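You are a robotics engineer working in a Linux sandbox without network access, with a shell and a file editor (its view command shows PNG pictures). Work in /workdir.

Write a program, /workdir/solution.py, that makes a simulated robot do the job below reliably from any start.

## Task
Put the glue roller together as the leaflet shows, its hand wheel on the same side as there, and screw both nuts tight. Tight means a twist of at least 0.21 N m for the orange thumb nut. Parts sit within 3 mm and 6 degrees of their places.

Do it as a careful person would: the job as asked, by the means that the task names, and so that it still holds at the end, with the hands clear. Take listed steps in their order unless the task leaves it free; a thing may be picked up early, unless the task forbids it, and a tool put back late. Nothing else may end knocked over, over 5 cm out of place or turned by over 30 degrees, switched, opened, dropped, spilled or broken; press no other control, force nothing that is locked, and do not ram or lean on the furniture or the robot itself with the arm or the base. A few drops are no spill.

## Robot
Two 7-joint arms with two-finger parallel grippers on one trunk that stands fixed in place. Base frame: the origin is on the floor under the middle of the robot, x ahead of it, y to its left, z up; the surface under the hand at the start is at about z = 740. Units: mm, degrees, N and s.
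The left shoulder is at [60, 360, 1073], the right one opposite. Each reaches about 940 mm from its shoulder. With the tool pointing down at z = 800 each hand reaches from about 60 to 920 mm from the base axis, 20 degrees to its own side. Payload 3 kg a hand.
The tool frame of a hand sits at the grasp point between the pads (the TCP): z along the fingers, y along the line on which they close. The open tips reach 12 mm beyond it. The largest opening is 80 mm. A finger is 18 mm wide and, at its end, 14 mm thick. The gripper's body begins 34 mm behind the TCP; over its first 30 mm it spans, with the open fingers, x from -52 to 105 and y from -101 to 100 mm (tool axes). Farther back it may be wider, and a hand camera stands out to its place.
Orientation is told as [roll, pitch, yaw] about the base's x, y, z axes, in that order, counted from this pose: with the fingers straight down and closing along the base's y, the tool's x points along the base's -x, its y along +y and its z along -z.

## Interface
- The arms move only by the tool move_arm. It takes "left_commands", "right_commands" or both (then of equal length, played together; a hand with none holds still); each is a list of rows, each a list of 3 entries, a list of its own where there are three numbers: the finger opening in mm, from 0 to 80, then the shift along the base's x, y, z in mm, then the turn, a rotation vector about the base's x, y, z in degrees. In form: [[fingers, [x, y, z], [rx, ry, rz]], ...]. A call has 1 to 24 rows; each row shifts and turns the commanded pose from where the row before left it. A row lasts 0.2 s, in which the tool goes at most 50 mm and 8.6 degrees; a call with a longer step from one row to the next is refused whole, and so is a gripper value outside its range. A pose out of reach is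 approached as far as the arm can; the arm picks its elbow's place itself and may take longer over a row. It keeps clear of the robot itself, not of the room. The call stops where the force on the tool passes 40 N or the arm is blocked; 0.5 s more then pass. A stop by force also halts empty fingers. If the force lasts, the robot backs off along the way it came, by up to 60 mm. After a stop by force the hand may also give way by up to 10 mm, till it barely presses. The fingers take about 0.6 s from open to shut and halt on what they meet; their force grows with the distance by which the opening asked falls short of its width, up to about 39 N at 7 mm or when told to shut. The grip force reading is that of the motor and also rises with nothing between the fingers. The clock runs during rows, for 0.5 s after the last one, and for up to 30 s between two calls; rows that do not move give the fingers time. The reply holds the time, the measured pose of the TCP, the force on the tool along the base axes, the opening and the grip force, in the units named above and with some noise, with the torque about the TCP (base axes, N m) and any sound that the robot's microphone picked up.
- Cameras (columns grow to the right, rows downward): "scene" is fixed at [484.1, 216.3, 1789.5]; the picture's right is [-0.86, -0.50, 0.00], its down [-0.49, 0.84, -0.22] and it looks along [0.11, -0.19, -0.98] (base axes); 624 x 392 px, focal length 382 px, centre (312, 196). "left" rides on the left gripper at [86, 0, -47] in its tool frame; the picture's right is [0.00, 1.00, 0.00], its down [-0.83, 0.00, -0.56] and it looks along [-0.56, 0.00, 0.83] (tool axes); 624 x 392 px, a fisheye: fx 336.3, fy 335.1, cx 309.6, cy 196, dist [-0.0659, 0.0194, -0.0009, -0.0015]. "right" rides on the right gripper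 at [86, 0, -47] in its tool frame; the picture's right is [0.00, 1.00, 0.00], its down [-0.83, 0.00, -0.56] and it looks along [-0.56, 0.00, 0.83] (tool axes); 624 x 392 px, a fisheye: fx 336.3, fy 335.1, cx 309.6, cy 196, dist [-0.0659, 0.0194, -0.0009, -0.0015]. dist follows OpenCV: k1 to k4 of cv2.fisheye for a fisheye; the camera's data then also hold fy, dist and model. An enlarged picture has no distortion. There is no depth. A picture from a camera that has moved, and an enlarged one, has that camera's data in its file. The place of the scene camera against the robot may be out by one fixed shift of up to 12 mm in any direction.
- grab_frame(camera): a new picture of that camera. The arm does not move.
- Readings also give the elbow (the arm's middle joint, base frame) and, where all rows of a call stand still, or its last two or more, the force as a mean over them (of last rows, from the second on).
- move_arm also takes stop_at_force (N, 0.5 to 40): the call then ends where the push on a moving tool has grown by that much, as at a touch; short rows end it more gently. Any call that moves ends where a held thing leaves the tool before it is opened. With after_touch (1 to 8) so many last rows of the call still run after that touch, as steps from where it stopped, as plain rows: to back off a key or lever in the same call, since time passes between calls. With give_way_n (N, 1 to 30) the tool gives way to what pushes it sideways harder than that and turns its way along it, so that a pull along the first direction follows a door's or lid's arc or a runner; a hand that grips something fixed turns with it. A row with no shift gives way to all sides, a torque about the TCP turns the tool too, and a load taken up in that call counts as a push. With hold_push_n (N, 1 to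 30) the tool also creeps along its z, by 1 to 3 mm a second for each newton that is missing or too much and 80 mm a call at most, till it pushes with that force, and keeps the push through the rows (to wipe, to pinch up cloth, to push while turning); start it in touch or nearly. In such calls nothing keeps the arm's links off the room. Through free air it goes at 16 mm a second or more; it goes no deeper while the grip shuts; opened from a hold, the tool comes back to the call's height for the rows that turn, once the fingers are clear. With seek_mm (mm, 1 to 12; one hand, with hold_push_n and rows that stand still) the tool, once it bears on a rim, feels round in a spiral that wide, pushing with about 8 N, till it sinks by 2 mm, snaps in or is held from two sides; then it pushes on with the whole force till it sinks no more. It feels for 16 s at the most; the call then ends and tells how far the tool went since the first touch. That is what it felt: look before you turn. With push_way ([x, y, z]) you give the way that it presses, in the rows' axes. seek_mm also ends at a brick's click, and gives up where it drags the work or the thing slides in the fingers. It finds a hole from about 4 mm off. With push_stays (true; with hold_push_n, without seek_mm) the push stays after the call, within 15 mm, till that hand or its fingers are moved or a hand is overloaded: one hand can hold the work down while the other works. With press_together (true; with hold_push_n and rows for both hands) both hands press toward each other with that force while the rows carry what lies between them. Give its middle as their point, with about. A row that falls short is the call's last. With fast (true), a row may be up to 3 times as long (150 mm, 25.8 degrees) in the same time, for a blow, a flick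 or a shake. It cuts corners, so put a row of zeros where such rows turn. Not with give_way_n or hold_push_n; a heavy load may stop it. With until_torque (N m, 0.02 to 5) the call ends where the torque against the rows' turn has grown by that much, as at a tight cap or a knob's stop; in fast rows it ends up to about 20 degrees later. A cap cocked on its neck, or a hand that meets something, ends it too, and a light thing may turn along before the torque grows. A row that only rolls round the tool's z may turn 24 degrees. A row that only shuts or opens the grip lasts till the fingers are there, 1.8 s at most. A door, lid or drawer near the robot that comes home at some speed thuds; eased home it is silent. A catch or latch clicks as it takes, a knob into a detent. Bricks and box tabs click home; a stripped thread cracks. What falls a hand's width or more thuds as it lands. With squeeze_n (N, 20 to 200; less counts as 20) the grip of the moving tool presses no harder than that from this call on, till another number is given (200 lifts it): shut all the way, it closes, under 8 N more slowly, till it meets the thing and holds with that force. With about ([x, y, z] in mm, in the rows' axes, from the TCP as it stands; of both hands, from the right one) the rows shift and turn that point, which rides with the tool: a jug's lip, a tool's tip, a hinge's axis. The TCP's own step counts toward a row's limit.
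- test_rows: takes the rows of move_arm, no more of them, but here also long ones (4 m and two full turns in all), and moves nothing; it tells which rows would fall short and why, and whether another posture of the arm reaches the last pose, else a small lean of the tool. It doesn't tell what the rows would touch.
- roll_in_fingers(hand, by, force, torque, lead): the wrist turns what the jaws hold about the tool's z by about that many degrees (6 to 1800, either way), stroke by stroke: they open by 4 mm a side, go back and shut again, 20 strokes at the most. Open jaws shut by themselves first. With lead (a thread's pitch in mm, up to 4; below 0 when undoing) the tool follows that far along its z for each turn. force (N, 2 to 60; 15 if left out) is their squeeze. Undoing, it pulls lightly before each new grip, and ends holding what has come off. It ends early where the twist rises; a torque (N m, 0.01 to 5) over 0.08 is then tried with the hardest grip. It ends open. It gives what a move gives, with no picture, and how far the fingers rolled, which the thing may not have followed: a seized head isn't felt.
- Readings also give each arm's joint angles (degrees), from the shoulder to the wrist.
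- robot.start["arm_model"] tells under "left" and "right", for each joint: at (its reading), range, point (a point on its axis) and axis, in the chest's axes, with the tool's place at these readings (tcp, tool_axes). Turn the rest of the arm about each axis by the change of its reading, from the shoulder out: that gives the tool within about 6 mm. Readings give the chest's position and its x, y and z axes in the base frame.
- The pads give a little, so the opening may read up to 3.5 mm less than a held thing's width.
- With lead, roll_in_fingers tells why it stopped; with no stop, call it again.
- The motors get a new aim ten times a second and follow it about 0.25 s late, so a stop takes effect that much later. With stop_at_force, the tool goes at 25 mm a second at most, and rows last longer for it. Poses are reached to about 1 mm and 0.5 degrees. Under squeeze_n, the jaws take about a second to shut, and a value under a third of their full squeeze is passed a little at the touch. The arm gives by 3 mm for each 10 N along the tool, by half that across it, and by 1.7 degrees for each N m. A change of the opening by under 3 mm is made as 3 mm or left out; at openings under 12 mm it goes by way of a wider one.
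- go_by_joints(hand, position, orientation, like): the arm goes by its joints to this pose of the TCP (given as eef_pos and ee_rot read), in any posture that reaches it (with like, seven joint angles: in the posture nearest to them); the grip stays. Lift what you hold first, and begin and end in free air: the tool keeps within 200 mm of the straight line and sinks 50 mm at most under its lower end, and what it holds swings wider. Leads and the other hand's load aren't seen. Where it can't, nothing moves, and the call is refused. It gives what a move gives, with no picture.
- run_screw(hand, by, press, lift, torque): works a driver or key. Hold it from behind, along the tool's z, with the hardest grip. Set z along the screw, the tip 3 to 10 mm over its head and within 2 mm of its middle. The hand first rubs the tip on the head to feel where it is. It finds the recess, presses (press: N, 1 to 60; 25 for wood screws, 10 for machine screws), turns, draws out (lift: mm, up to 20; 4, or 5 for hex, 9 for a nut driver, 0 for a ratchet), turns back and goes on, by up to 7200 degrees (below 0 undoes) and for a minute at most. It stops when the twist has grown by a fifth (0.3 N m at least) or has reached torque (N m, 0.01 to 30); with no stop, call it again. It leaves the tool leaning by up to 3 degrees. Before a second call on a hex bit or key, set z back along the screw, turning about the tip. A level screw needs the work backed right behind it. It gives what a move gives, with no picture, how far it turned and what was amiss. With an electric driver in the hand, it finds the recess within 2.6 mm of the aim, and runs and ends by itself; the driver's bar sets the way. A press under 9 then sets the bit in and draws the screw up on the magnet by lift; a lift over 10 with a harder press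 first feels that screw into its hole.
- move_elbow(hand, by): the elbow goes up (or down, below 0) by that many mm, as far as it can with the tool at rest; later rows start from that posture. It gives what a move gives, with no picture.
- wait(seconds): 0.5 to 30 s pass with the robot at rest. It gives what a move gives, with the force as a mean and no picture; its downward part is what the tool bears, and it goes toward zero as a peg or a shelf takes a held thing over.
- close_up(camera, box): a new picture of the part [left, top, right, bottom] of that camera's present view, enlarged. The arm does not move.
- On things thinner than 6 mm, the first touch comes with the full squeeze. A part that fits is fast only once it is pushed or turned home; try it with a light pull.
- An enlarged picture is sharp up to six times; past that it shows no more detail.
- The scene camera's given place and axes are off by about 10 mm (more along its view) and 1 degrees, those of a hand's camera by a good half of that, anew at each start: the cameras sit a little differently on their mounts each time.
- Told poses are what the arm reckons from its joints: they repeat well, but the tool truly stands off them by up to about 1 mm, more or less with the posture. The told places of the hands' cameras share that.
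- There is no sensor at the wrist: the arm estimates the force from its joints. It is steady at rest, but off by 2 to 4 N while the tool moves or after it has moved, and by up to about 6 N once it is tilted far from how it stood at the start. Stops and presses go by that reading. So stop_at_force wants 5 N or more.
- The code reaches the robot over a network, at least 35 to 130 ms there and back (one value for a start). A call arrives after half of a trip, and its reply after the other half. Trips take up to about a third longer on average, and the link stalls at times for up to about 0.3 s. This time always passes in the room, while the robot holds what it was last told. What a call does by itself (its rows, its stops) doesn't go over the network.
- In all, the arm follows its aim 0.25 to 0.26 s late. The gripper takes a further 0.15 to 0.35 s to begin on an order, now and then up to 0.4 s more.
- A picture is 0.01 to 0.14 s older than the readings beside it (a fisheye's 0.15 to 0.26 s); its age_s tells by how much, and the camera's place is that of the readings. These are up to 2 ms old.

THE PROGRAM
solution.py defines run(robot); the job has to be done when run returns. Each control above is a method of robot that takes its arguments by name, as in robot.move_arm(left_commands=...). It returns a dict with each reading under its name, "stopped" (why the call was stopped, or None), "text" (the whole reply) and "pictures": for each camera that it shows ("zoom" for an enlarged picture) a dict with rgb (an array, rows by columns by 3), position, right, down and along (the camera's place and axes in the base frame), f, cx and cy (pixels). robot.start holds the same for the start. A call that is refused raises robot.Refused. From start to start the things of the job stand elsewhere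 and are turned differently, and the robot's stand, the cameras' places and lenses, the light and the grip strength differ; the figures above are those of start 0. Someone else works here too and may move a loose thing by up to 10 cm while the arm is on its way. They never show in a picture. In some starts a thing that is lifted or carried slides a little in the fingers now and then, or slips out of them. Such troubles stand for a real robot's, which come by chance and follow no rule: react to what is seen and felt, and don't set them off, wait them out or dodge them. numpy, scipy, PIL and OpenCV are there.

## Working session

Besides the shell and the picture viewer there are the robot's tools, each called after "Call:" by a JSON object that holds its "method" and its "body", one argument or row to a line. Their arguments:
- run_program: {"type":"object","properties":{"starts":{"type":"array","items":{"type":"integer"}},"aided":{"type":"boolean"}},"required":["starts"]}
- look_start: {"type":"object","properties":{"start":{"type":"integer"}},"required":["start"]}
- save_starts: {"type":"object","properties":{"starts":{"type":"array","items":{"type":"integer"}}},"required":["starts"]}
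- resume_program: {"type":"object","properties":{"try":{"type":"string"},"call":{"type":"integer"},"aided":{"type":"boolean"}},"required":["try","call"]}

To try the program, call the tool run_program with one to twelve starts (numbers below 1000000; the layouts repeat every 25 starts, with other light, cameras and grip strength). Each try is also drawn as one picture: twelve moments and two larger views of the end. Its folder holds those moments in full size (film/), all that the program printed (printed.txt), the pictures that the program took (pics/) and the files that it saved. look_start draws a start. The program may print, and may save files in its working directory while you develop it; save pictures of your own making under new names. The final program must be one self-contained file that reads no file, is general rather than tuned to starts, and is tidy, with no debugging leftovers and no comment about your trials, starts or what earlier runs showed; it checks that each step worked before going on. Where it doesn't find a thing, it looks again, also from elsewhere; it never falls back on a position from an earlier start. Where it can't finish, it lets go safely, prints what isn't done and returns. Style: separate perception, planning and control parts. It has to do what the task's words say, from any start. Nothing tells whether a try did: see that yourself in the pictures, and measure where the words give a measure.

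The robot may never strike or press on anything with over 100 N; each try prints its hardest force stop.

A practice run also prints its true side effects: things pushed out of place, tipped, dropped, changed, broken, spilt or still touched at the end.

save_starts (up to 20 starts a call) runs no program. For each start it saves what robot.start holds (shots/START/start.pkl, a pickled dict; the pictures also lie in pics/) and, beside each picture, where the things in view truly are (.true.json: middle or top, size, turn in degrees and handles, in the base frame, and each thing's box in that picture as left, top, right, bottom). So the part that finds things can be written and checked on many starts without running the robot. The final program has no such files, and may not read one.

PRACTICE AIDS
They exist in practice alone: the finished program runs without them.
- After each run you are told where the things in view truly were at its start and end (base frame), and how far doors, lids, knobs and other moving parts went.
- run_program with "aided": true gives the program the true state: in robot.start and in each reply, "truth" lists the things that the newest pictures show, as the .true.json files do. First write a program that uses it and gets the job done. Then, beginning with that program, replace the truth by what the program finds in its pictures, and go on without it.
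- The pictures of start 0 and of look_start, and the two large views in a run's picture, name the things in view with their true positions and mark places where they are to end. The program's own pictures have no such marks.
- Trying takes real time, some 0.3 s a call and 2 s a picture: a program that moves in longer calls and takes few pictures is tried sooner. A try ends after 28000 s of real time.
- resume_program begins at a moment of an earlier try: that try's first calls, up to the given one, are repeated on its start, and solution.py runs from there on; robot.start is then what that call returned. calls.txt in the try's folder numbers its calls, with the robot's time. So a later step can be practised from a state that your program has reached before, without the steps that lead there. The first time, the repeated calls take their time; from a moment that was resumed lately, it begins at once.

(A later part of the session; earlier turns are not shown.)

```bash
cd /workdir && ls && wc -l src/*.py && cat src/00_geometry.py
```

```text
base.py
build.py
cmp.py
dev.py
dims.py
ex1.py
ex2.py
ex3.py
ex4.py
ex5.py
ex_survey.py
hooks.py
lib.py
meas.py
pics
py
runs
sh.py
sheet.py
shots
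solution.py
src
start0
tab.py
tmp
  275 src/00_geometry.py
  247 src/10_parts.py
  439 src/20_perception.py
  195 src/30_planning.py
   81 src/40_control.py
  228 src/50_survey.py
 1465 total
"""Assemble the glue roller: find each part by fitting its shape to the hand cameras' pictures,
plan a grasp that suits both the pick and the fit, put the part in, and check it."""
import itertools
from dataclasses import dataclass, field
from functools import cached_property, lru_cache

import cv2
import numpy as np
from numpy.lib.stride_tricks import sliding_window_view
from scipy.linalg import block_diag
from scipy.optimize import least_squares
from scipy.spatial import ConvexHull
from scipy.spatial.transform import Rotation

# ======================================================================================
# Geometry: poses are 4 x 4 matrices, lengths are in mm and angles in degrees
# ======================================================================================
EX, EY, EZ = np.eye(3)


def pose(position=(0, 0, 0), rotation=None):
    result = np.eye(4)
    result[:3, 3] = position
    if rotation is not None:
        result[:3, :3] = rotation
    return result


def shift(x=0.0, y=0.0, z=0.0):
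    return pose((x, y, z))


def turn(axis, angle=1.0):
    return pose(rotation=Rotation.from_rotvec(np.asarray(axis, float) * angle, degrees=True).as_matrix())


def turn_about(point, axis, angle=1.0):
    return pose(point) @ turn(axis, angle) @ pose(-np.asarray(point, float))


def inverse(transform):
    back = transform[:3, :3].T
    return pose(-back @ transform[:3, 3], back)


def apply(transform, points):
    return np.asarray(points, float) @ transform[:3, :3].T + transform[:3, 3]


def unit(vectors):
    vectors = np.asarray(vectors, float)
    return vectors / np.maximum(np.linalg.norm(vectors, axis=-1, keepdims=True), 1e-12)


def rotation_vector(transform):
    return Rotation.from_matrix(transform[:3, :3]).as_rotvec(degrees=True)


def angle_between(a, b):
    return float(np.degrees(np.arccos(np.clip(unit(a) @ unit(b), -1, 1))))


def difference(a, b):
    """Distance and angle between two poses."""
    return (float(np.linalg.norm(a[:3, 3] - b[:3, 3])),
            float(np.linalg.norm(rotation_vector(inverse(a) @ b))))


def heading(transform):
    return float(np.degrees(np.arctan2(transform[1, 0], transform[0, 0])))


def wrap(angle, period=360.0):
    return (angle + period / 2) % period - period / 2


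def nudge(steps):
    """Poses for shifts (mm) and turns (radians), six numbers each."""
    steps = np.asarray(steps, float)
    result = np.tile(np.eye(4), steps.shape[:-1] + (1, 1))
    result[..., :3, 3] = steps[..., :3]
    result[..., :3, :3] = Rotation.from_rotvec(steps[..., 3:]).as_matrix()
    return result


def align(a, b):
    """Smallest turn that takes direction a to direction b."""
    axis = np.cross(a, b)
    if np.linalg.norm(axis) < 1e-9:
        axis = np.cross(a, EX if abs(unit(a)[0]) < 0.9 else EY)
    return turn(unit(axis), angle_between(a, b))


def blend(a, b, share):
    """Pose on the straight way from a to b."""
    result = turn(rotation_vector(b @ inverse(a)), share) @ a
    result[:3, 3] = a[:3, 3] + share * (b[:3, 3] - a[:3, 3])
    return result


def sphere_points(count):
    heights = 1 - (2 * np.arange(count) + 1) / count
    angles = np.arange(count) * np.pi * (3 - np.sqrt(5))
    return np.c_[np.sqrt(1 - heights ** 2)[:, None] * np.c_[np.cos(angles), np.sin(angles)], heights]


def arc(centre, radius, start, end, count):
    angles = np.radians(np.linspace(start, end, count))
    return [(centre[0] + radius * np.cos(a), centre[1] + radius * np.sin(a)) for a in angles]


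def circle(centre, radius, count=32):
    return arc(centre, radius, 0, 360, count + 1)[:-1]


def rectangle(x0, x1, y0, y1, radius=0.0):
    if not radius:
        return [(x0, y0), (x1, y0), (x1, y1), (x0, y1)]
    corners = [(x0 + radius, y0 + radius), (x1 - radius, y0 + radius),
               (x1 - radius, y1 - radius), (x0 + radius, y1 - radius)]
    return [p for k, c in enumerate(corners) for p in arc(c, radius, 180 + 90 * k, 270 + 90 * k, 6)]


ALONG_X = pose(rotation=np.array([EY, EZ, EX]).T)
DIRECTIONS = sphere_points(400)


class Solids:
    """A union of convex bodies, each given by the points that span it."""

    def __init__(self, bodies):
        self.bodies = [np.asarray(body, float) for body in bodies]
        planes = [np.unique(ConvexHull(body).equations.round(5), axis=0) for body in self.bodies]
        self.starts = np.cumsum([0] + [len(p) for p in planes[:-1]])
        self.planes = np.vstack(planes).astype(np.float32)
        self.corners = np.vstack(self.bodies)
        self.low, self.high = self.corners.min(0), self.corners.max(0)

    @cached_property
    def cloud(self):
        """Points along the bodies' edges."""
        lines = []
        for body in self.bodies:
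            pairs = {tuple(sorted(pair)) for face in ConvexHull(body).simplices
                     for pair in itertools.combinations(face, 2)}
            lines += [np.linspace(body[a], body[b], int(np.linalg.norm(body[a] - body[b]) / 4) + 2)
                      for a, b in pairs]
        points = np.vstack([self.corners] + lines)
        return points[np.unique(np.floor(points / 2.5), axis=0, return_index=True)[1]]

    def heights(self, points):
        return self.planes[:, :3] @ np.asarray(points, np.float32).T + self.planes[:, 3:]

    def distance(self, points):
        """Lower bound of each point's distance, negative inside."""
        return np.maximum.reduceat(self.heights(points), self.starts).min(0)

    def clearance(self, points, enough):
        """Least distance of the points, or `enough` if all are farther."""
        near = points[((points > self.low - enough) & (points < self.high + enough)).all(1)]
        return min(enough, float(self.distance(near).min())) if len(near) else enough

    def hides(self, points, eye, skin=0.25):
        """Whether the line from each point to the eye runs through a body."""
        near = self.heights(points) + skin
        rate = self.heights(eye[None]) + skin - near
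        rate[np.abs(rate) < 1e-6] = 1e-6
        meet = -near / rate
        enter = np.maximum.reduceat(np.where(rate < 0, meet, 0), self.starts)
        leave = np.minimum.reduceat(np.where(rate > 0, meet, 1), self.starts)
        return (np.maximum(enter, 0) < np.minimum(leave, 1)).any(0)


class Shape:
    """A rigid thing: points on its edges for fitting it to pictures, and solids for what it fills."""

    def __init__(self, spacing, bevel=0.0):
        self.spacing, self.bevel = spacing, bevel
        self._edges, self._bodies, self._outlines = [], [], {}

    def edge(self, a, b, face_a, face_b, place=np.eye(4), drawn=False):
        a, b = apply(place, a), apply(place, b)
        faces = unit([face_a, face_b]) @ place[:3, :3].T
        length = np.linalg.norm(b - a)
        count = max(1, round(round(length + 0.137) / self.spacing))
        creased = faces[0] @ faces[1] < np.cos(np.radians(28))
        traits = [creased or drawn, min(length / count / self.spacing, 1.0), self.bevel * creased]
        for share in (np.arange(count) + 0.5) / count:
            self._edges.append(np.r_[a + share * (b - a), (b - a) / length, faces.ravel(), traits])

    def body(self, points, place=np.eye(4)):
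        self._bodies.append(apply(place, points))

    def block(self, outline, low, high, place=np.eye(4)):
        self.body([(x, y, z) for x, y in outline for z in (low, high)], place)

    def walls(self, outline, low, high, place=np.eye(4), rims=(True, True)):
        """Edges of a counter-clockwise outline that is drawn out from low to high."""
        outline = np.asarray(outline, float)
        sides = np.roll(outline, -1, 0) - outline
        faces = np.c_[sides[:, 1], -sides[:, 0], np.zeros(len(sides))]
        for k, (corner, side) in enumerate(zip(outline, sides)):
            self.edge((*corner, low), (*corner, high), faces[k - 1], faces[k], place)
            for z, cap, wanted in zip((low, high), (-EZ, EZ), rims):
                if wanted:
                    self.edge((*corner, z), (*(corner + side), z), faces[k], cap, place)

    def rim(self, outline, z, face, place=np.eye(4)):
        """An outline that shows whenever the face that it lies in does."""
        for a, b in zip(outline, np.roll(outline, -1, 0)):
            self.edge((*a, z), (*b, z), face, face, place, drawn=True)

    def prism(self, outline, low, high, place=np.eye(4), rims=(True, True)):
        self.walls(outline, low, high, place, rims)
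        self.block(outline, low, high, place)

    def lathe(self, profile, place=np.eye(4), count=32, rims=(True, True)):
        """A convex turned body from (radius, z) pairs with rising z."""
        profile = np.asarray(profile, float)
        slopes = [(0, -1)] + [(dz, -dr) for dr, dz in np.diff(profile, axis=0)] + [(0, 1)]
        wanted = [rims[0]] + [True] * (len(profile) - 2) + [rims[1]]

        def at(pair, k):
            angle = 2 * np.pi * k / count
            return pair[0] * np.cos(angle), pair[0] * np.sin(angle), pair[1]

        for k in range(count):
            for i, ring in enumerate(profile):
                if wanted[i]:
                    self.edge(at(ring, k), at(ring, k + 1), at(slopes[i], k + 0.5),
                              at(slopes[i + 1], k + 0.5), place)
                if i:
                    self.edge(at(profile[i - 1], k), at(ring, k), at(slopes[i], k - 0.5),
                              at(slopes[i], k + 0.5), place)
        self.body([at(ring, k * count / 16) for ring in profile for k in range(16)], place)

    def finish(self):
        table = np.array(self._edges)
        self.points, self.tangents, self.face_a, self.face_b = np.split(table[:, :12], 4, axis=1)
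        self.sharp, self.weights, self.bevels = table[:, 12] > 0, table[:, 13], table[:, 14:]
        self.solids = Solids(self._bodies)
        self.centre = (self.solids.low + self.solids.high) / 2
        self.radius = float(np.linalg.norm(self.solids.corners - self.centre, axis=1).max())
        spread = self.solids.low + (self.solids.high - self.solids.low) * (
            np.arange(2000)[:, None] * np.sqrt([2, 3, 5]) % 1)
        self.inner = spread[self.solids.distance(spread) < -0.5][:30]
        return self

    def facing(self, eye):
        """Indices of the edge points that an eye at this place can see."""
        sight = eye - self.points
        front_a, front_b = (self.face_a * sight).sum(1) > 0, (self.face_b * sight).sum(1) > 0
        index = np.flatnonzero((front_a != front_b) | (self.sharp & front_a))
        return index[~self.solids.hides(self.points[index], eye)]

    def outline(self, direction, count=80):
        """Indices of evenly spread edge points that show from about this direction."""
        key = int(np.argmax(DIRECTIONS @ direction))
        if key not in self._outlines:
            index = self.facing(self.centre + 350 * DIRECTIONS[key])
            total = np.cumsum(self.weights[index])
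            self._outlines[key] = index[np.searchsorted(total, (np.arange(count) + 0.5) * total[-1] / count)]
        return self._outlines[key]

    def seen_at(self, index, eye):
        """Where these edge points show, their rounding allowed for, and how exactly (0 to 1)."""
        points, bevels = self.points[index], self.bevels[index]
        face_a, face_b, sight = self.face_a[index], self.face_b[index], eye - self.points[index]
        outline = ((face_a * sight).sum(1) * (face_b * sight).sum(1) < 0)[:, None]
        middle = unit(face_a + face_b)
        grazing = unit(np.cross(self.tangents[index], sight))
        grazing *= np.sign((grazing * middle).sum(1, keepdims=True))
        core = points - bevels * middle / np.maximum((middle * face_a).sum(1, keepdims=True), 0.5)
        return (core + bevels * np.where(outline, grazing, middle),
                np.where(outline, 1.0, 1 / (1 + 3 * bevels))[:, 0])
```

```bash
cd /workdir && cat src/10_parts.py
```

```text
# ======================================================================================
# The kit: shapes, where they may be gripped, and the leaflet's steps
# ======================================================================================
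TABLE_TOP = 740.0
BOARD_THICKNESS = 8.0
UPRIGHT_X, POST_Y, POST_TOP, STUD_TOP = 72.0, 20.5, 112.8, 128.0
FINGER_TIP = 12.3
FULL_OPENING = 80.0


def frame_shape():
    """Origin on the table under the rollers' middle; x points to the hand wheel, y away from the feed."""
    shape = Shape(3, 1.2)
    shape.prism(rectangle(-100, 100, -88, 52), 0, 10)
    for side in (-1, 1):
        low, high = side * UPRIGHT_X - 6, side * UPRIGHT_X + 6
        shape.bevel = 1.2
        shape.walls([(-28.4, 10), (28.4, 10), (28.4, POST_TOP), (12.6, POST_TOP), (12.6, 34),
                     (-12.6, 34), (-12.6, POST_TOP), (-28.4, POST_TOP)], low, high, ALONG_X)
        for y0, y1, top in ((-28.4, 28.4, 34), (-28.4, -12.6, POST_TOP), (12.6, 28.4, POST_TOP)):
            shape.block(rectangle(y0, y1, 10, top), low, high, ALONG_X)
        shape.bevel = 0
        shape.lathe([(6, 10), (6, 65)], shift(side * 42, -58), 24)
        for x, y, foot, top in ((UPRIGHT_X, -POST_Y, POST_TOP, 120), (UPRIGHT_X, POST_Y, POST_TOP, STUD_TOP),
                                (42, -58, 65, 72.6)):
            shape.lathe([(3, foot), (3, top - 1.85), (1.87, top)], shift(side * x, y), 16)
        shape.bevel = 0.7
        for x, y, dx, dy in ((27.1, -32.5, 5.8, 1.4), (27.1, 32.5, 5.8, 1.4), (56.5, 0, 1.4, 11.9)):
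            shape.prism(rectangle(side * x - dx, side * x + dx, y - dy, y + dy), 10, 12.8)
    return shape.finish()


def board_shape(cradles):
    shape = Shape(4, 1.0)
    shape.prism(rectangle(-125, 125, -130, 130), 0, BOARD_THICKNESS)
    shape.spacing, shape.bevel = 3, 0.5
    for x, (y, top) in itertools.product((-82, 62), cradles):
        shape.walls([(y - 14, 8), (y + 14, 8), (y + 14, top), (y + 11, top), (y, top - 11),
                     (y - 11, top), (y - 14, top)], x - 5, x + 5, ALONG_X)
        for side in (-1, 1):
            shape.block([(y, 8), (y + 14 * side, 8), (y + 14 * side, top), (y + 11 * side, top),
                         (y, top - 11)], x - 5, x + 5, ALONG_X)
    return shape.finish()


def leaflet_shape():
    shape = Shape(6)
    panel = shift(z=5) @ turn(EX, 60)
    shape.prism(rectangle(-210, 210, 0, 300), -3, 0, panel)
    for y in (8.3, 95.9, 181, 269):
        shape.edge((-201.6, y, 0), (201.6, y, 0), EZ, EZ, panel, drawn=True)
    for x in np.arange(-2, 3) * 100.8:
        shape.edge((x, 8.3, 0), (x, 269, 0), EZ, EZ, panel, drawn=True)
    shape.block([(3, 0), (170, 0), (150, 260)], -208, 208, ALONG_X)
    return shape.finish()


def bearing_shape(height, groove_above, groove_below):
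    shape = Shape(1.2, 0.2)
    half, radius = height / 2, 5.43
    below = arc((0, -half), radius, 180, 0, 11) if groove_below else []
    above = arc((0, half), radius, 0, -180, 11) if groove_above else []
    for low, high, width in ((-9.6, -6.6, 18), (6.6, 9.6, 18), (-6.6, 6.6, 12)):
        shape.walls([(-width, -half), *below, (width, -half), (width, half), *above, (-width, half)],
                    low, high, ALONG_X, rims=(width > 12, width > 12))
        for outline in (rectangle(-width, -radius, -half, half), rectangle(radius, width, -half, half),
                        rectangle(-width, width, radius * groove_below - half, half - radius * groove_above)):
            shape.block(outline, low, high, ALONG_X)
    return shape.finish()


def bar_shape():
    shape = Shape(1.2, 0.2)
    shape.prism(rectangle(-9, 9, -30, 30, 2), -4, 4)
    for y, side in itertools.product((-POST_Y, POST_Y), (-1, 1)):
        shape.rim(circle((0, y), 3.65, 20), 4 * side, side * EZ)
    return shape.finish()


def nut_shape():
    shape = Shape(1.2)
    radii = np.tile([13.87, 14.39, 15, 14.39], 12)
    shape.walls(radii[:, None] * circle((0, 0), 1, 48), 6, 17)
    shape.block(circle((0, 0), 14.3, 12), 6, 17)
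    shape.lathe([(8, 0), (8, 6)], rims=(True, False))
    shape.rim(circle((0, 0), 3.4, 20), 17, EZ)
    shape.rim(circle((0, 0), 3.4, 20), 0, -EZ)
    return shape.finish()


def feed_table_shape():
    shape = Shape(2, 0.4)
    shape.prism(rectangle(-56, 56, -26, 26, 3), 0, 8)
    shape.prism(rectangle(-33, -21, -24, 24), 8, 24)
    for x in (-42, 42):
        shape.rim(circle((x, 0), 3.6, 20), 8, EZ)
        shape.rim(circle((x, 0), 3.6, 20), 0, -EZ)
    return shape.finish()


def trough_shape():
    shape = Shape(2.5, 1.0)
    shape.walls(rectangle(-53.8, 53.8, -28.75, 28.75, 4.2), 1, 29.7)
    shape.rim(rectangle(-51.3, 51.3, -26.3, 26.3, 3), 29.7, EZ)
    shape.block(rectangle(-52, 52, -27, 27), 0, 2)
    for side in (-1, 1):
        shape.block(rectangle(-52, 52, side * 26.3, side * 28.75), 1, 29.7)
        shape.block(rectangle(side * 51.3, side * 53.8, -27, 27), 1, 29.7)
    return shape.finish()


def roller_shape(radius, hand_wheel):
    shape = Shape(2.5)
    shape.lathe([(radius, -45), (radius, 45)], ALONG_X, 48)
    for place, end in ((ALONG_X, 92 if hand_wheel else 86), (turn(EZ, 180) @ ALONG_X, 86)):
        shape.lathe([(8, 45), (8, 61)], place, 24)
        shape.lathe([(5, 61), (5, end)], place, 24)
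    if hand_wheel:
        shape.lathe([(9, 92), (9, 100)], ALONG_X, 24)
        shape.bevel = 2.0
        shape.lathe([(25, 100), (25, 112)], ALONG_X, 48)
    return shape.finish()


@lru_cache(maxsize=None)
def hand_solids(inner, outer):
    """The hand in the tool frame, with the room that its fingers sweep between two openings."""
    def layers(*sections):
        return [(x, y, z) for x0, x1, y0, y1, z in sections for x, y in rectangle(x0, x1, y0, y1)]

    inner, outer = inner / 2, outer / 2
    bodies = [layers((-18, 18, -98, 98, -34), (-20, 20, -103, 103, -44), (-28, 28, -100, 100, -105)),
              layers((-52, -28, -17, 17, -83), (-52, -28, -17, 17, -45)),
              [(x, y, z) for x, z in ((74, -62), (92, -47), (100, -47), (112, -68), (92, -84)) for y in (-17, 17)],
              [(x, y, z) for x, z in ((28, -88), (28, -100), (85, -78), (80, -67)) for y in (-6, 6)],
              [(x, y, z) for x, y in circle((0, 0), 50, 12) for z in (-105, -260)]]
    for side in (-1, 1):
        bodies += [layers((-9, 9, side * inner, side * (outer + 14.5), FINGER_TIP),
                          (-9, 9, side * inner, side * (outer + 14.5), -5)),
                   layers((-9, 9, side * (inner + 2), side * (outer + 14.5), -5),
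                          (-11, 11, side * (inner + 2), side * (outer + 26.5), -23),
                          (-11, 11, side * (inner + 2), side * (outer + 26.5), -34))]
    return Solids(bodies)


@dataclass(eq=False)
class Grip:
    """A pair of faces for the pads: boxes between them, in the part's frame, and the ways to take them."""
    axis: np.ndarray
    boxes: list
    bites: tuple
    offsets: tuple = (0,)
    angles: tuple = tuple(range(0, 360, 10))


@dataclass(eq=False)
class Kind:
    name: str
    shape: Shape
    colour: str = None
    twins: tuple = (np.eye(4),)
    grips: tuple = ()
    stands: bool = False
    rolls: bool = False
    berth: float = 0.0


@dataclass(eq=False)
class Step:
    """One part's place in the frame, and how far above it the part is lined up."""
    kind: Kind
    seat: np.ndarray
    entry: float
    fall: float = 0.0


HALF_TURN = (np.eye(4), turn(EZ, 180))
BOX_TURNS = HALF_TURN + (turn(EX, 180), turn(EY, 180))


def bearing_kind(name, colour, height, groove_above, groove_below):
    half = height / 2
    flanges = [((x - 1.5, -18, -half), (x + 1.5, 18, half)) for x in (-8.1, 8.1)]
    grips = (Grip(EX, [((-9.6, -18, -half), (9.6, 18, half))], (7.5, 10.3, 14, 19), (0, -6, 6)),
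             Grip(EY, flanges, (10, 14, 19), (0, -5, 5)))
    twins = BOX_TURNS if groove_above == groove_below else HALF_TURN
    return Kind(name, bearing_shape(height, groove_above, groove_below), colour, twins, grips)


def roller_kind(name, colour, radius, hand_wheel):
    grip = Grip(EY, [((-45, -radius, -5), (45, radius, 5))], (13.8,), (0, -10, 10, -16, 16, -24, 24),
                (0, -10, 10, -20, 20, -30, 30))
    twins = [turn(EX, angle) @ flip for angle in (0, -10, 10, -20, 20, -30, 30)
             for flip in HALF_TURN[:1 if hand_wheel else 2]]
    return Kind(name, roller_shape(radius, hand_wheel), colour, tuple(twins), (grip,), rolls=True)


SIDES = (-UPRIGHT_X, UPRIGHT_X)
FRAME = Kind("frame", frame_shape(), "red", stands=True, grips=(
    *[Grip(EY, [((x - 6, -28.4, 88), (x + 6, 28.4, POST_TOP))], (22,), angles=(0, -10, 10, -20, 20)) for x in SIDES],
    *[Grip(EX, [((x - 6, y - 7.9, 88), (x + 6, y + 7.9, POST_TOP))], (17,), angles=(0, -15, 15, -30, 30))
      for x in SIDES for y in (-POST_Y, POST_Y)]))
LEAFLET = Kind("leaflet", leaflet_shape(), "grey", stands=True, berth=4.0)
BEARING_BOARD = Kind("bearing board", board_shape(()), twins=HALF_TURN, stands=True)
ROLLER_BOARD = Kind("roller board", board_shape(((2, 36), (90, 42))), stands=True)
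TROUGH = Kind("glue trough", trough_shape(), "gold", HALF_TURN, (
    Grip(EY, [((-50, -28.75, 1), (50, 28.75, 29.7))], (12, 16, 22), (0, -10, 10, -18, 18, -30, 30)),))
BRONZE = bearing_kind("bronze bearing", "gold", 18, True, False)
NYLON = bearing_kind("nylon bearing", "grey", 43, True, True)
CAP = bearing_kind("blue cap", "blue", 17.25, False, True)
STEEL = roller_kind("steel roller", "grey", 22, True)
RUBBER = roller_kind("rubber roller", "green", 18, False)
BAR = Kind("bridge bar", bar_shape(), "grey", BOX_TURNS, (
    Grip(EX, [((-9, -28, -4), (9, 28, 4))], (6.3, 8, 11), (0, -8, 8, -16, 16)),
    Grip(EY, [((-7, -30, -4), (7, 30, 4))], (6.3, 8, 11))))
NUT = Kind("thumb nut", nut_shape(), "orange", tuple(turn(EZ, angle) for angle in range(0, 360, 30)), (
    Grip(EY, [((-5, -14.5, 6), (5, 14.5, 17))], (11, 14)),))
FEED_TABLE = Kind("feed table", feed_table_shape(), "grey", grips=(
    Grip(EX, [((-33, -24, 8), (-21, 24, 24))], (12.5, 9), (0, -8, 8, -14, 14)),
    Grip(EY, [((-53, -26, 0), (53, 26, 8))], (6.3, 8, 12), (0, -12, 12, 24, -40))))

STEPS = [Step(TROUGH, shift(z=10), 7),
         *[Step(BRONZE, shift(x, 0, 43), 82, fall=46) for x in SIDES],
         Step(STEEL, shift(z=52), 13),
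         *[Step(NYLON, shift(x, 0, 73.5), 64, fall=5) for x in SIDES],
         Step(RUBBER, shift(z=95), 13),
         *[Step(CAP, shift(x, 0, 103.6), 21, fall=4) for x in SIDES],
         *[Step(BAR, shift(x, 0, POST_TOP + 4), 18, fall=2) for x in SIDES],
         *[Step(NUT, shift(x, POST_Y, POST_TOP + 8), 10) for x in SIDES],
         Step(FEED_TABLE, shift(0, -58, 65), 10.5, fall=2)]


@dataclass(eq=False)
class Thing:
    kind: Kind
    pose: np.ndarray
    step: Step = None

    @property
    def centre(self):
        return apply(self.pose, self.kind.shape.centre)

    @property
    def solids(self):
        return self.kind.shape.solids
```

```bash
cd /workdir && cat src/20_perception.py
```

```text
# ======================================================================================
# Perception: colour patches say where to look, fitted edges say what lies there and how
# ======================================================================================
PICTURE_SIZE = np.array([624, 392])
# Each colour is a polygon over log(red / green) and log(green / blue).
COLOURS = {"orange": [(0.40, 0.30), (0.46, 0.62), (0.8, 1.6), (1.6, 1.6), (0.9, 0.42)],
           "gold": [(0.08, 0.60), (0.42, 0.64), (0.8, 1.6), (0.8, 3), (0.0, 3)],
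           "blue": [(-0.08, -0.22), (-0.22, -0.1), (-1.2, -0.3), (-1.2, -1.5), (-0.08, -1.5)],
           "green": [(-0.22, 0.27), (-0.2, 1.2), (-1.5, 1.2), (-1.2, 0.36)],
           "red": [(0.27, -0.2), (0.30, 0.13), (0.6, 0.30), (1.4, 0.5), (1.4, -0.2)],
           "grey": [(-0.12, -0.25), (-0.07, 0.02), (0.0, 0.16), (0.06, 0.17), (0.10, 0.08), (0.08, -0.25)]}
ON_TABLE = np.array([20, 20, 0.4, 0.12, 0.12, 10])
LOOSE = np.array([10, 10, 10, 20, 20, 20])
GOOD_SCORE = 0.45
PICTURE_SLACK = np.array([0.4, 0.4, 0.4, 0.05, 0.05, 0.05])


def certainty(spread):
    """Inverse variances for spreads in mm and degrees."""
    return np.diag(np.r_[spread[:3], np.radians(spread[3:])] ** -2.0)


def as_step(transform):
    return np.r_[transform[:3, 3], np.radians(rotation_vector(transform))]


def told_pose(shot):
    axes = np.array([shot["right"], shot["down"], shot["along"]]).T
    return pose(shot["position"], Rotation.from_matrix(axes).as_matrix())


class Camera:
    """A hand camera: its lens, its told place on the hand, and the correction found for that."""

    def __init__(self, shot, tool):
        self.focal = np.array([shot["f"], shot.get("fy", shot["f"])])
        self.middle = np.array([shot["cx"], shot["cy"]])
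        self.distortion = shot.get("dist")
        self.correction = np.eye(4)
        self.certainty = certainty(np.array([3, 3, 4, 0.7, 0.7, 0.7]))
        self.mount, self.readings = inverse(tool) @ told_pose(shot), 1

    def note(self, shot, tool):
        self.readings += 1
        self.mount = blend(self.mount, inverse(tool) @ told_pose(shot), 1 / self.readings)

    def pixels(self, points):
        """Where points, given in the camera's frame, fall in its whole picture."""
        off_axis = np.arctan2(np.linalg.norm(points[..., :2], axis=-1), points[..., 2])[..., None]
        if self.distortion is None:
            spread = np.tan(np.minimum(off_axis, 1.4))
        else:
            powers = np.minimum(off_axis, 1.3) ** (2 * np.arange(1, 5))
            spread = off_axis * (1 + powers @ np.asarray(self.distortion)[:, None])
        return self.middle + self.focal * spread * unit(points[..., :2])


class Picture:
    """An enlarged picture, free of distortion, with the hand as it stood in it."""

    def __init__(self, shot, camera, hand):
        self.rgb, self.focal, self.middle = shot["rgb"], shot["f"], np.array([shot["cx"], shot["cy"]])
        self.told, self.camera, self.hand = told_pose(shot), camera, hand
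        self.tool = self.told @ inverse(camera.mount)
        self._gradients = {}

    @property
    def pose(self):
        return self.told @ self.camera.correction

    @property
    def eye(self):
        return self.pose[:3, 3]

    def project(self, points):
        seen = apply(inverse(self.pose), points)
        return self.focal * seen[..., :2] / np.maximum(seen[..., 2:], 1) + self.middle

    def rays(self, pixels):
        flat = (np.asarray(pixels, float) - self.middle) / self.focal
        return np.concatenate([flat, np.ones_like(flat[..., :1])], -1) @ self.pose[:3, :3].T

    def on_level(self, pixels, height):
        rays = self.rays(pixels)
        return self.eye + rays * (height - self.eye[2]) / np.minimum(rays[..., 2:], -0.05)

    def shows(self, points, blockers=()):
        """Whether the points lie in the picture and clear of the hand and the blockers."""
        pixels = self.project(points)
        clear = ((pixels > 3) & (pixels < np.array(self.rgb.shape[1::-1]) - 4)).all(1)
        for solids, place in [(self.hand, self.tool)] + [(thing.solids, thing.pose) for thing in blockers]:
            back, index = inverse(place), np.flatnonzero(clear)
            if len(index):
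                eye = apply(back, self.eye)
                local = apply(back, points[index])
                clear[index] = ~solids.hides(local, eye + 35 * unit(local.mean(0) - eye))
        return clear

    def gradients(self, level):
        if level not in self._gradients:
            image = 100 * np.log(self.rgb.astype(np.float32) + 30)
            for _ in range(level):
                image = cv2.pyrDown(image)
            image = cv2.GaussianBlur(image, (0, 0), 0.6 if level else 1.0)
            self._gradients[level] = [cv2.Sobel(image, -1, *way, scale=1 / 8) for way in ((1, 0), (0, 1))]
        return self._gradients[level]

    def match(self, pixels, normals, reach):
        """For each pixel: how far along its normal the likeliest edge lies, and how good that is."""
        level = int(np.clip(np.ceil(np.log2(reach / 3.5)), 0, 3))
        scale = 2 ** level
        steps = np.arange(-int(2.5 * reach / scale) - 2, int(2.5 * reach / scale) + 3)
        probes = (pixels[:, None] / scale + steps[:, None] * normals[:, None]).astype(np.float32)
        dx, dy = (cv2.remap(image, probes, None, cv2.INTER_LINEAR) for image in self.gradients(level))
        nx, ny = normals.astype(np.float32).T[..., None, None]
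        across, along = (np.sqrt(np.einsum("ijk,ijk->ij", part, part))
                         for part in (dx * nx + dy * ny, dy * nx - dx * ny))
        inner = across[:, 1:-1]
        strength = np.maximum(inner - 1.5 * along[:, 1:-1], 0)
        strength *= (inner >= across[:, :-2]) & (inner > across[:, 2:])
        quality = strength ** 2 / (strength ** 2 + 9) * (0.72 + 0.1 * np.log1p(strength))
        quality *= np.exp(-0.5 * (steps[1:-1] * scale / reach) ** 2)
        rows, best = np.arange(len(pixels)), quality.argmax(1)
        before, peak, after = (across[rows, best + k] for k in range(3))
        between = np.clip(0.5 * (after - before) / np.maximum(2 * peak - before - after, 1e-6), -0.5, 0.5)
        return (steps[best + 1] + between) * scale, quality[rows, best]

    @cached_property
    def edges(self):
        """Both ends of a short stroke through each edge pixel."""
        dx, dy = self.gradients(1)
        rows, columns = np.nonzero(cv2.Canny((16 * dx).astype(np.int16), (16 * dy).astype(np.int16),
                                             28, 52, L2gradient=True))
        dx, dy = dx[rows, columns], dy[rows, columns]
        strongest = np.arange(len(rows)), (dx ** 2 + dy ** 2).argmax(1)
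        pixels = 2.0 * np.c_[columns, rows]
        return pixels, pixels + unit(np.c_[-dy[strongest], dx[strongest]])

    @cached_property
    def colours(self):
        """A mask for each colour."""
        image = np.log(cv2.GaussianBlur(self.rgb.astype(np.float32), (0, 0), 1.3) + 8)
        cells = np.clip((image[..., :2] - image[..., 1:] + 2) * 100, 0, 499).astype(int)
        return {name: cv2.fillPoly(np.zeros((500, 500), np.uint8), [np.int32((np.array(corners) + 2) * 100)],
                                   1)[cells[..., 1], cells[..., 0]] for name, corners in COLOURS.items()}

    def tint(self, points, colour):
        """1 where the picture has that colour at a point, else 0."""
        pixels = self.project(points).astype(np.float32).reshape(-1, points.shape[-2], 2)
        return cv2.remap(self.colours[colour], pixels, None, cv2.INTER_NEAREST).reshape(points.shape[:-1])


@dataclass(eq=False)
class Patch:
    """A stretch of one colour: where it lies and how many square mm it covers."""
    colour: str
    centre: np.ndarray
    area: float
    radius: float
    pictures: list = field(default_factory=list)


def colour_patches(picture, colours, known=(), height=TABLE_TOP + 18):
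    """Patches of these colours that neither the hand nor a known thing accounts for."""
    free = np.ones(picture.rgb.shape[:2], np.uint8)
    for solids, place in [(picture.hand, picture.tool)] + [(thing.solids, thing.pose) for thing in known]:
        for body in solids.bodies:
            corners = apply(place, body)
            is_floor = np.ptp(body[:, 0]) > 150 and np.ptp(body[:, 2]) < 12
            if not is_floor and apply(inverse(picture.pose), corners)[:, 2].min() > 15:
                outline = cv2.convexHull(picture.project(corners).astype(np.int32))
                cv2.fillConvexPoly(free, outline, 0)
    free = cv2.erode(free, np.ones((9, 9), np.uint8))
    patches = []
    for colour in colours:
        mask = cv2.morphologyEx(picture.colours[colour] * free, cv2.MORPH_OPEN, np.ones((4, 4), np.uint8))
        mask = cv2.morphologyEx(mask, cv2.MORPH_CLOSE, np.ones((9, 9), np.uint8))
        count, labels, boxes, middles = cv2.connectedComponentsWithStats(mask)
        for label in range(1, count):
            centre = picture.on_level(middles[label], height)
            scale = apply(inverse(picture.pose), centre)[2] / picture.focal
            area = boxes[label, cv2.CC_STAT_AREA] * scale ** 2
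            if area > 120:
                pixels = np.argwhere(labels == label)[::5, ::-1]
                radius = np.linalg.norm(pixels - middles[label], axis=1).max() * scale
                patches.append(Patch(colour, centre, area, radius))
    return patches


@dataclass(eq=False)
class Match:
    """A fitted pose: how well the edges agree, what share of them showed, and how much had the colour."""
    pose: np.ndarray
    score: float
    seen: float
    tint: float


def edge_pulls(picture, points, tangents, reach):
    """For edge points in the camera's frame: the way to each one's edge, its distance, weight and quality."""
    depth = np.maximum(points[:, 2:], 10)
    flat = points[:, :2] / depth
    normals = unit(tangents[:, :2] - flat * tangents[:, 2:])[:, ::-1] * (-1, 1)
    scale = picture.focal / depth[:, 0]
    reach = max(1.5, reach * np.median(scale))
    offsets, quality = picture.match(picture.focal * flat + picture.middle, normals, reach)
    weights = quality / (1 + (1.5 * offsets / reach) ** 2) / (0.3 ** 2 + scale ** -2)
    return np.c_[normals, -(normals * flat).sum(1)], offsets / scale, weights, quality


def fit(kind, start, pictures, spread, reach, blockers=(), calibrate=False):
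    """Move a shape from `start` till its edges lie on those of the pictures.

    spread tells how far it may be off (mm and degrees, in its own axes), reach how far edges are sought.
    With calibrate, the camera's place on the hand is corrected as well. From a single picture,
    the pose is the one that this picture shows, whatever the error of the camera's told place."""
    shape, camera = kind.shape, pictures[0].camera
    state = np.zeros((2 + len(pictures), 6))
    priors = [certainty(spread), camera.certainty if calibrate else 1e12 * np.eye(6)]
    for picture in pictures:
        doubt = np.linalg.inv(certainty(PICTURE_SLACK)) + (not calibrate) * np.linalg.inv(picture.camera.certainty)
        priors.append(np.linalg.inv(doubt))
    reaches = np.repeat(np.geomspace(reach, 0.2, 2 + int(2 * np.log(reach / 0.2))), 2)
    place, views = start, []
    for round_number, reach in enumerate(reaches):
        if round_number in (0, len(reaches) // 2):
            views = [_showing(shape, place, picture, blockers) for picture in pictures]
        normal, target = block_diag(*priors), -block_diag(*priors) @ state.ravel()
        scores = np.zeros(2)
        for k, (picture, (index, points, exactness, _)) in enumerate(zip(pictures, views)):
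            if len(index) < 10:
                continue
            view = inverse(picture.pose @ nudge(state[1]) @ nudge(state[2 + k])) @ place
            seen = apply(view, points)
            ways, misses, weights, quality = edge_pulls(picture, seen, shape.tangents[index] @ view[:3, :3].T, reach)
            own = ways @ view[:3, :3]
            rates = np.zeros((len(index), len(state), 6))
            rates[:, 0] = np.c_[own, np.cross(points, own)]
            rates[:, 1] = rates[:, 2 + k] = -np.c_[ways, np.cross(seen, ways)]
            rates = rates.reshape(len(index), -1)
            weights = weights * exactness * shape.weights[index]
            normal += rates.T @ (rates * weights[:, None])
            target += rates.T @ (weights * misses)
            scores += quality @ shape.weights[index], shape.weights[index].sum()
        steps = np.linalg.solve(normal, target).reshape(-1, 6)
        place = place @ nudge(steps[0])
        state += steps
        state[0] = as_step(inverse(start) @ place)
    if len(pictures) == 1:
        place = pictures[0].pose @ inverse(pictures[0].pose @ nudge(state[2])) @ place
    match = Match(place, scores[0] / max(scores[1], 1), np.mean([view[3] for view in views]),
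                  tint_share(kind, place, pictures, blockers))
    if calibrate and match.score > GOOD_SCORE:
        camera.correction = camera.correction @ nudge(state[1])
        camera.certainty = np.linalg.inv(np.linalg.inv(normal)[6:12, 6:12])
    return match


def _showing(shape, place, picture, blockers):
    eye = apply(inverse(place), picture.eye)
    facing = shape.facing(eye)
    index = facing[picture.shows(apply(place, shape.points[facing]), blockers)]
    return (index, *shape.seen_at(index, eye), shape.weights[index].sum() / max(shape.weights[facing].sum(), 1))


def tint_share(kind, place, pictures, blockers=()):
    if not kind.colour:
        return 1.0
    points = apply(place, kind.shape.inner)
    tints = np.concatenate([picture.tint(points, kind.colour)[picture.shows(points, blockers)]
                            for picture in pictures])
    return float(tints.mean()) if len(tints) else 0.0


@lru_cache(maxsize=None)
def ways_to_lie(kind):
    """Poses that cover all the ways in which a thing may lie, its lowest point at height 0."""
    shape = kind.shape
    if kind.stands:
        yaws = range(-134, -45, 4) if kind is LEAFLET else range(0, 360 // len(kind.twins), 6)
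        return np.array([turn(EZ, yaw) @ shift(*-shape.centre[:2]) for yaw in yaws])
    if kind.rolls:
        leans, yaw_step = [turn(EY, angle) for angle in range(-24, 25, 6)], 6
    else:
        large = shape.radius > 45
        ups = np.vstack([np.eye(3), -np.eye(3), sphere_points(160 if large else 120)])
        twins = np.array(kind.twins)[:, :3, :3]
        ups = [up for up in ups if (twins @ up @ (0.1, 0.2, 1)).max() < up @ (0.1, 0.2, 1) + 0.03]
        leans, yaw_step = [align(up, EZ) for up in ups], 10 if large else 15
    poses = np.array([turn(EZ, yaw) @ lean @ pose(-shape.centre) for lean in leans for yaw in range(0, 360, yaw_step)])
    poses[:, 2, 3] -= (poses[:, 2, :3] @ shape.solids.corners.T + poses[:, 2, 3:]).min(1)
    return poses


def _outlines(shape, poses, picture):
    """Points and tangents, in the shape's frame, of the edges that each pose shows."""
    sights = picture.eye - poses[:, :3, :3] @ shape.centre - poses[:, :3, 3]
    index = np.array([shape.outline(sight @ place[:3, :3]) for sight, place in zip(sights, poses)])
    return shape.points[index], shape.tangents[index]


def _placed(poses, points):
    return points @ poses[:, :3, :3].transpose(0, 2, 1) + poses[:, None, :3, 3]


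def scan(kind, poses, pictures, cell, half):
    """Slide each pose over a grid on the table; give the best place and its merit for each."""
    shape, width, bins = kind.shape, 2 * half + 1, 8
    height = min(np.mean(poses[:, 2, :3] @ shape.centre + poses[:, 2, 3]), TABLE_TOP + 70)
    merits = np.zeros((len(poses), width, width), np.float32)
    for picture in pictures:
        eye = picture.eye

        def cast(points):
            share = (height - eye[2]) / np.minimum(points[..., 2:] - eye[2], -60)
            return (eye + (points - eye) * share)[..., :2] / cell

        points, tangents = _outlines(shape, poses, picture)
        spots, inner = cast(_placed(poses, points)), cast(_placed(poses, shape.inner))
        ways = cast(_placed(poses, points + tangents)) - spots
        everywhere = np.concatenate([spots, inner], 1).reshape(-1, 2)
        corner = np.floor(everywhere.min(0)) - half
        size = (np.ceil(everywhere.max(0)) + half + 1 - corner).astype(int)

        here, ahead = (picture.on_level(pixels, height)[:, :2] / cell for pixels in picture.edges)
        slopes = np.arctan2(*(ahead - here).T) * bins / np.pi
        here = np.round(2 * (here - corner)).astype(int)
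        inside = ((here >= 0) & (here < 2 * size)).all(1)
        maps = np.zeros((bins + 1, *size), np.float32)
        for k in range(bins):
            far = np.ones(2 * size, np.uint8)
            far[tuple(here[inside & (np.abs(wrap(slopes - k, bins)) < 0.95)].T)] = 0
            maps[k] = np.exp(-cv2.distanceTransform(far, cv2.DIST_L2, 3)[::2, ::2].clip(0, 20) ** 2 / 7)
        maps[:bins] += 0.5 - 0.5 * maps[:bins].mean(0)
        if kind.colour:
            grid = (np.moveaxis(np.indices(size), 0, -1) + corner) * cell
            maps[bins] = picture.tint(np.dstack([grid, np.full(size, height)]), kind.colour)
        windows = sliding_window_view((maps * 160).astype(np.uint8), (width, width), axis=(1, 2))

        channels = np.round(np.arctan2(ways[..., 0], ways[..., 1]) * bins / np.pi).astype(int) % bins
        channels = np.c_[channels, np.full(inner.shape[:2], bins)]
        cells = np.round(np.concatenate([spots, inner], 1) - corner).astype(int) - half
        for first in range(0, len(poses), 200):
            part = slice(first, first + 200)
            merits[part] += windows[channels[part], cells[part, :, 0], cells[part, :, 1]].sum(1, dtype=np.uint16)
    merits = merits.reshape(len(poses), -1)
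    moved = poses.copy()
    moved[:, :2, 3] += (np.c_[np.divmod(merits.argmax(1), width)] - half) * cell
    return moved, merits.max(1)


def settle(kind, poses, pictures, reach):
    """Pull many poses onto the pictures' edges at once; give the better ones, best first."""
    shape = kind.shape
    damping = certainty(ON_TABLE / 4 if kind.stands else LOOSE / 8) + 1e9 * np.diag([0, 0, 0, kind.rolls, 0, 0])
    if kind.stands:
        damping += 1e9 * np.diag([0, 0, 1, 1, 1, 0])
    for share in (1.3, 0.9, 0.6, 0.4):
        outlines = [_outlines(shape, poses, picture) for picture in pictures]
        for _ in range(3):
            normal, target, merits = np.tile(damping, (len(poses), 1, 1)), 0, 0
            for picture, (points, tangents) in zip(pictures, outlines):
                views = inverse(picture.pose) @ poses
                ways, misses, weights, quality = (part.reshape(*points.shape[:2], -1) for part in edge_pulls(
                    picture, _placed(views, points).reshape(-1, 3),
                    (tangents @ views[:, :3, :3].transpose(0, 2, 1)).reshape(-1, 3), reach * share))
                own = ways @ views[:, :3, :3]
                rates = np.concatenate([own, np.cross(points, own)], -1)
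                weighted = (rates * weights).transpose(0, 2, 1)
                normal, target = normal + weighted @ rates, target + weighted @ misses
                merits = merits + quality.mean((1, 2))
            poses = poses @ nudge(np.linalg.solve(normal, target)[..., 0])
        poses = poses[np.argsort(-merits)[:max(12, len(poses) * 2 // 3)]]
    return poses


def same_pose(kind, a, b, distance, angle):
    """Whether two poses of a thing agree, its symmetry allowed for."""
    if np.linalg.norm(apply(a, kind.shape.centre) - apply(b, kind.shape.centre)) > distance:
        return False
    if kind.rolls:
        return min(angle_between(a[:3, 0], (b @ twin)[:3, 0]) for twin in kind.twins) < angle
    if kind is NUT:
        return angle_between(a[:3, 2], b[:3, 2]) < angle
    return min(difference(a, b @ twin)[1] for twin in kind.twins) < angle


def upright(kind, place):
    """Of the poses that look the same, the one whose z points up the most."""
    if kind.rolls:
        return place @ turn(EX, np.degrees(np.arctan2(-place[2, 1], place[2, 2])))
    return max((place @ twin for twin in kind.twins), key=lambda option: round(option[2, 2], 3))


def search(kind, seeds, pictures, span, levels=(0.0,), blockers=()):
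    """The pose of a thing that suits the pictures best, within `span` of one of the seeds."""
    cell = 6.0 if kind.stands else 3.0 if kind.shape.radius > 45 else 2.0
    starts = np.concatenate([shift(*seed[:2], TABLE_TOP + level) @ ways_to_lie(kind)
                             for seed in seeds for level in levels])
    poses, merits = scan(kind, starts, pictures, cell, int(span / cell))
    finalists = []
    for place in settle(kind, poses[np.argsort(-merits)[:90]], pictures, cell):
        if len(finalists) < 4 and not any(same_pose(kind, place, other, cell, 8) for other in finalists):
            finalists.append(place)
    matches = [fit(kind, place, pictures, ON_TABLE if kind.stands else LOOSE, cell / 2, blockers)
               for place in finalists]
    best = max(matches, key=lambda match: match.score * min(1, match.seen / 0.3))
    best.pose = upright(kind, best.pose)
    return best


def on_table(place):
    return shift(*place[:2, 3], TABLE_TOP) @ turn(EZ, heading(place))


def calibrate(pictures, sightings, blockers):
    """Correct a camera's place on its hand from pictures of the frame, and the pose that each one shows."""
    camera, start = pictures[0].camera, on_table(sightings[0])
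    marks = np.array([(x, y, z) for x in SIDES for y, z in ((0, POST_TOP), (-80, 0), (50, 0))])
    seen = [apply(inverse(picture.pose) @ place, marks) for picture, place in zip(pictures, sightings)]
    stiffness = np.linalg.cholesky(camera.certainty).T

    def frame_at(values):
        return start @ shift(*values[6:8]) @ turn(EZ, values[8])

    def misses(values):
        gaps = [apply(picture.pose @ nudge(values[:6]), points) - apply(frame_at(values), marks)
                for picture, points in zip(pictures, seen)]
        return np.r_[np.ravel(gaps), stiffness @ values[:6]]

    values = least_squares(misses, np.zeros(9), loss="soft_l1", x_scale=[1] * 3 + [0.005] * 3 + [1] * 3).x
    before = camera.correction
    camera.correction = before @ nudge(values[:6])
    match = fit(FRAME, frame_at(values), pictures, ON_TABLE, 1.5, blockers, calibrate=True)
    if match.score <= GOOD_SCORE:
        camera.correction = before
    return match
```

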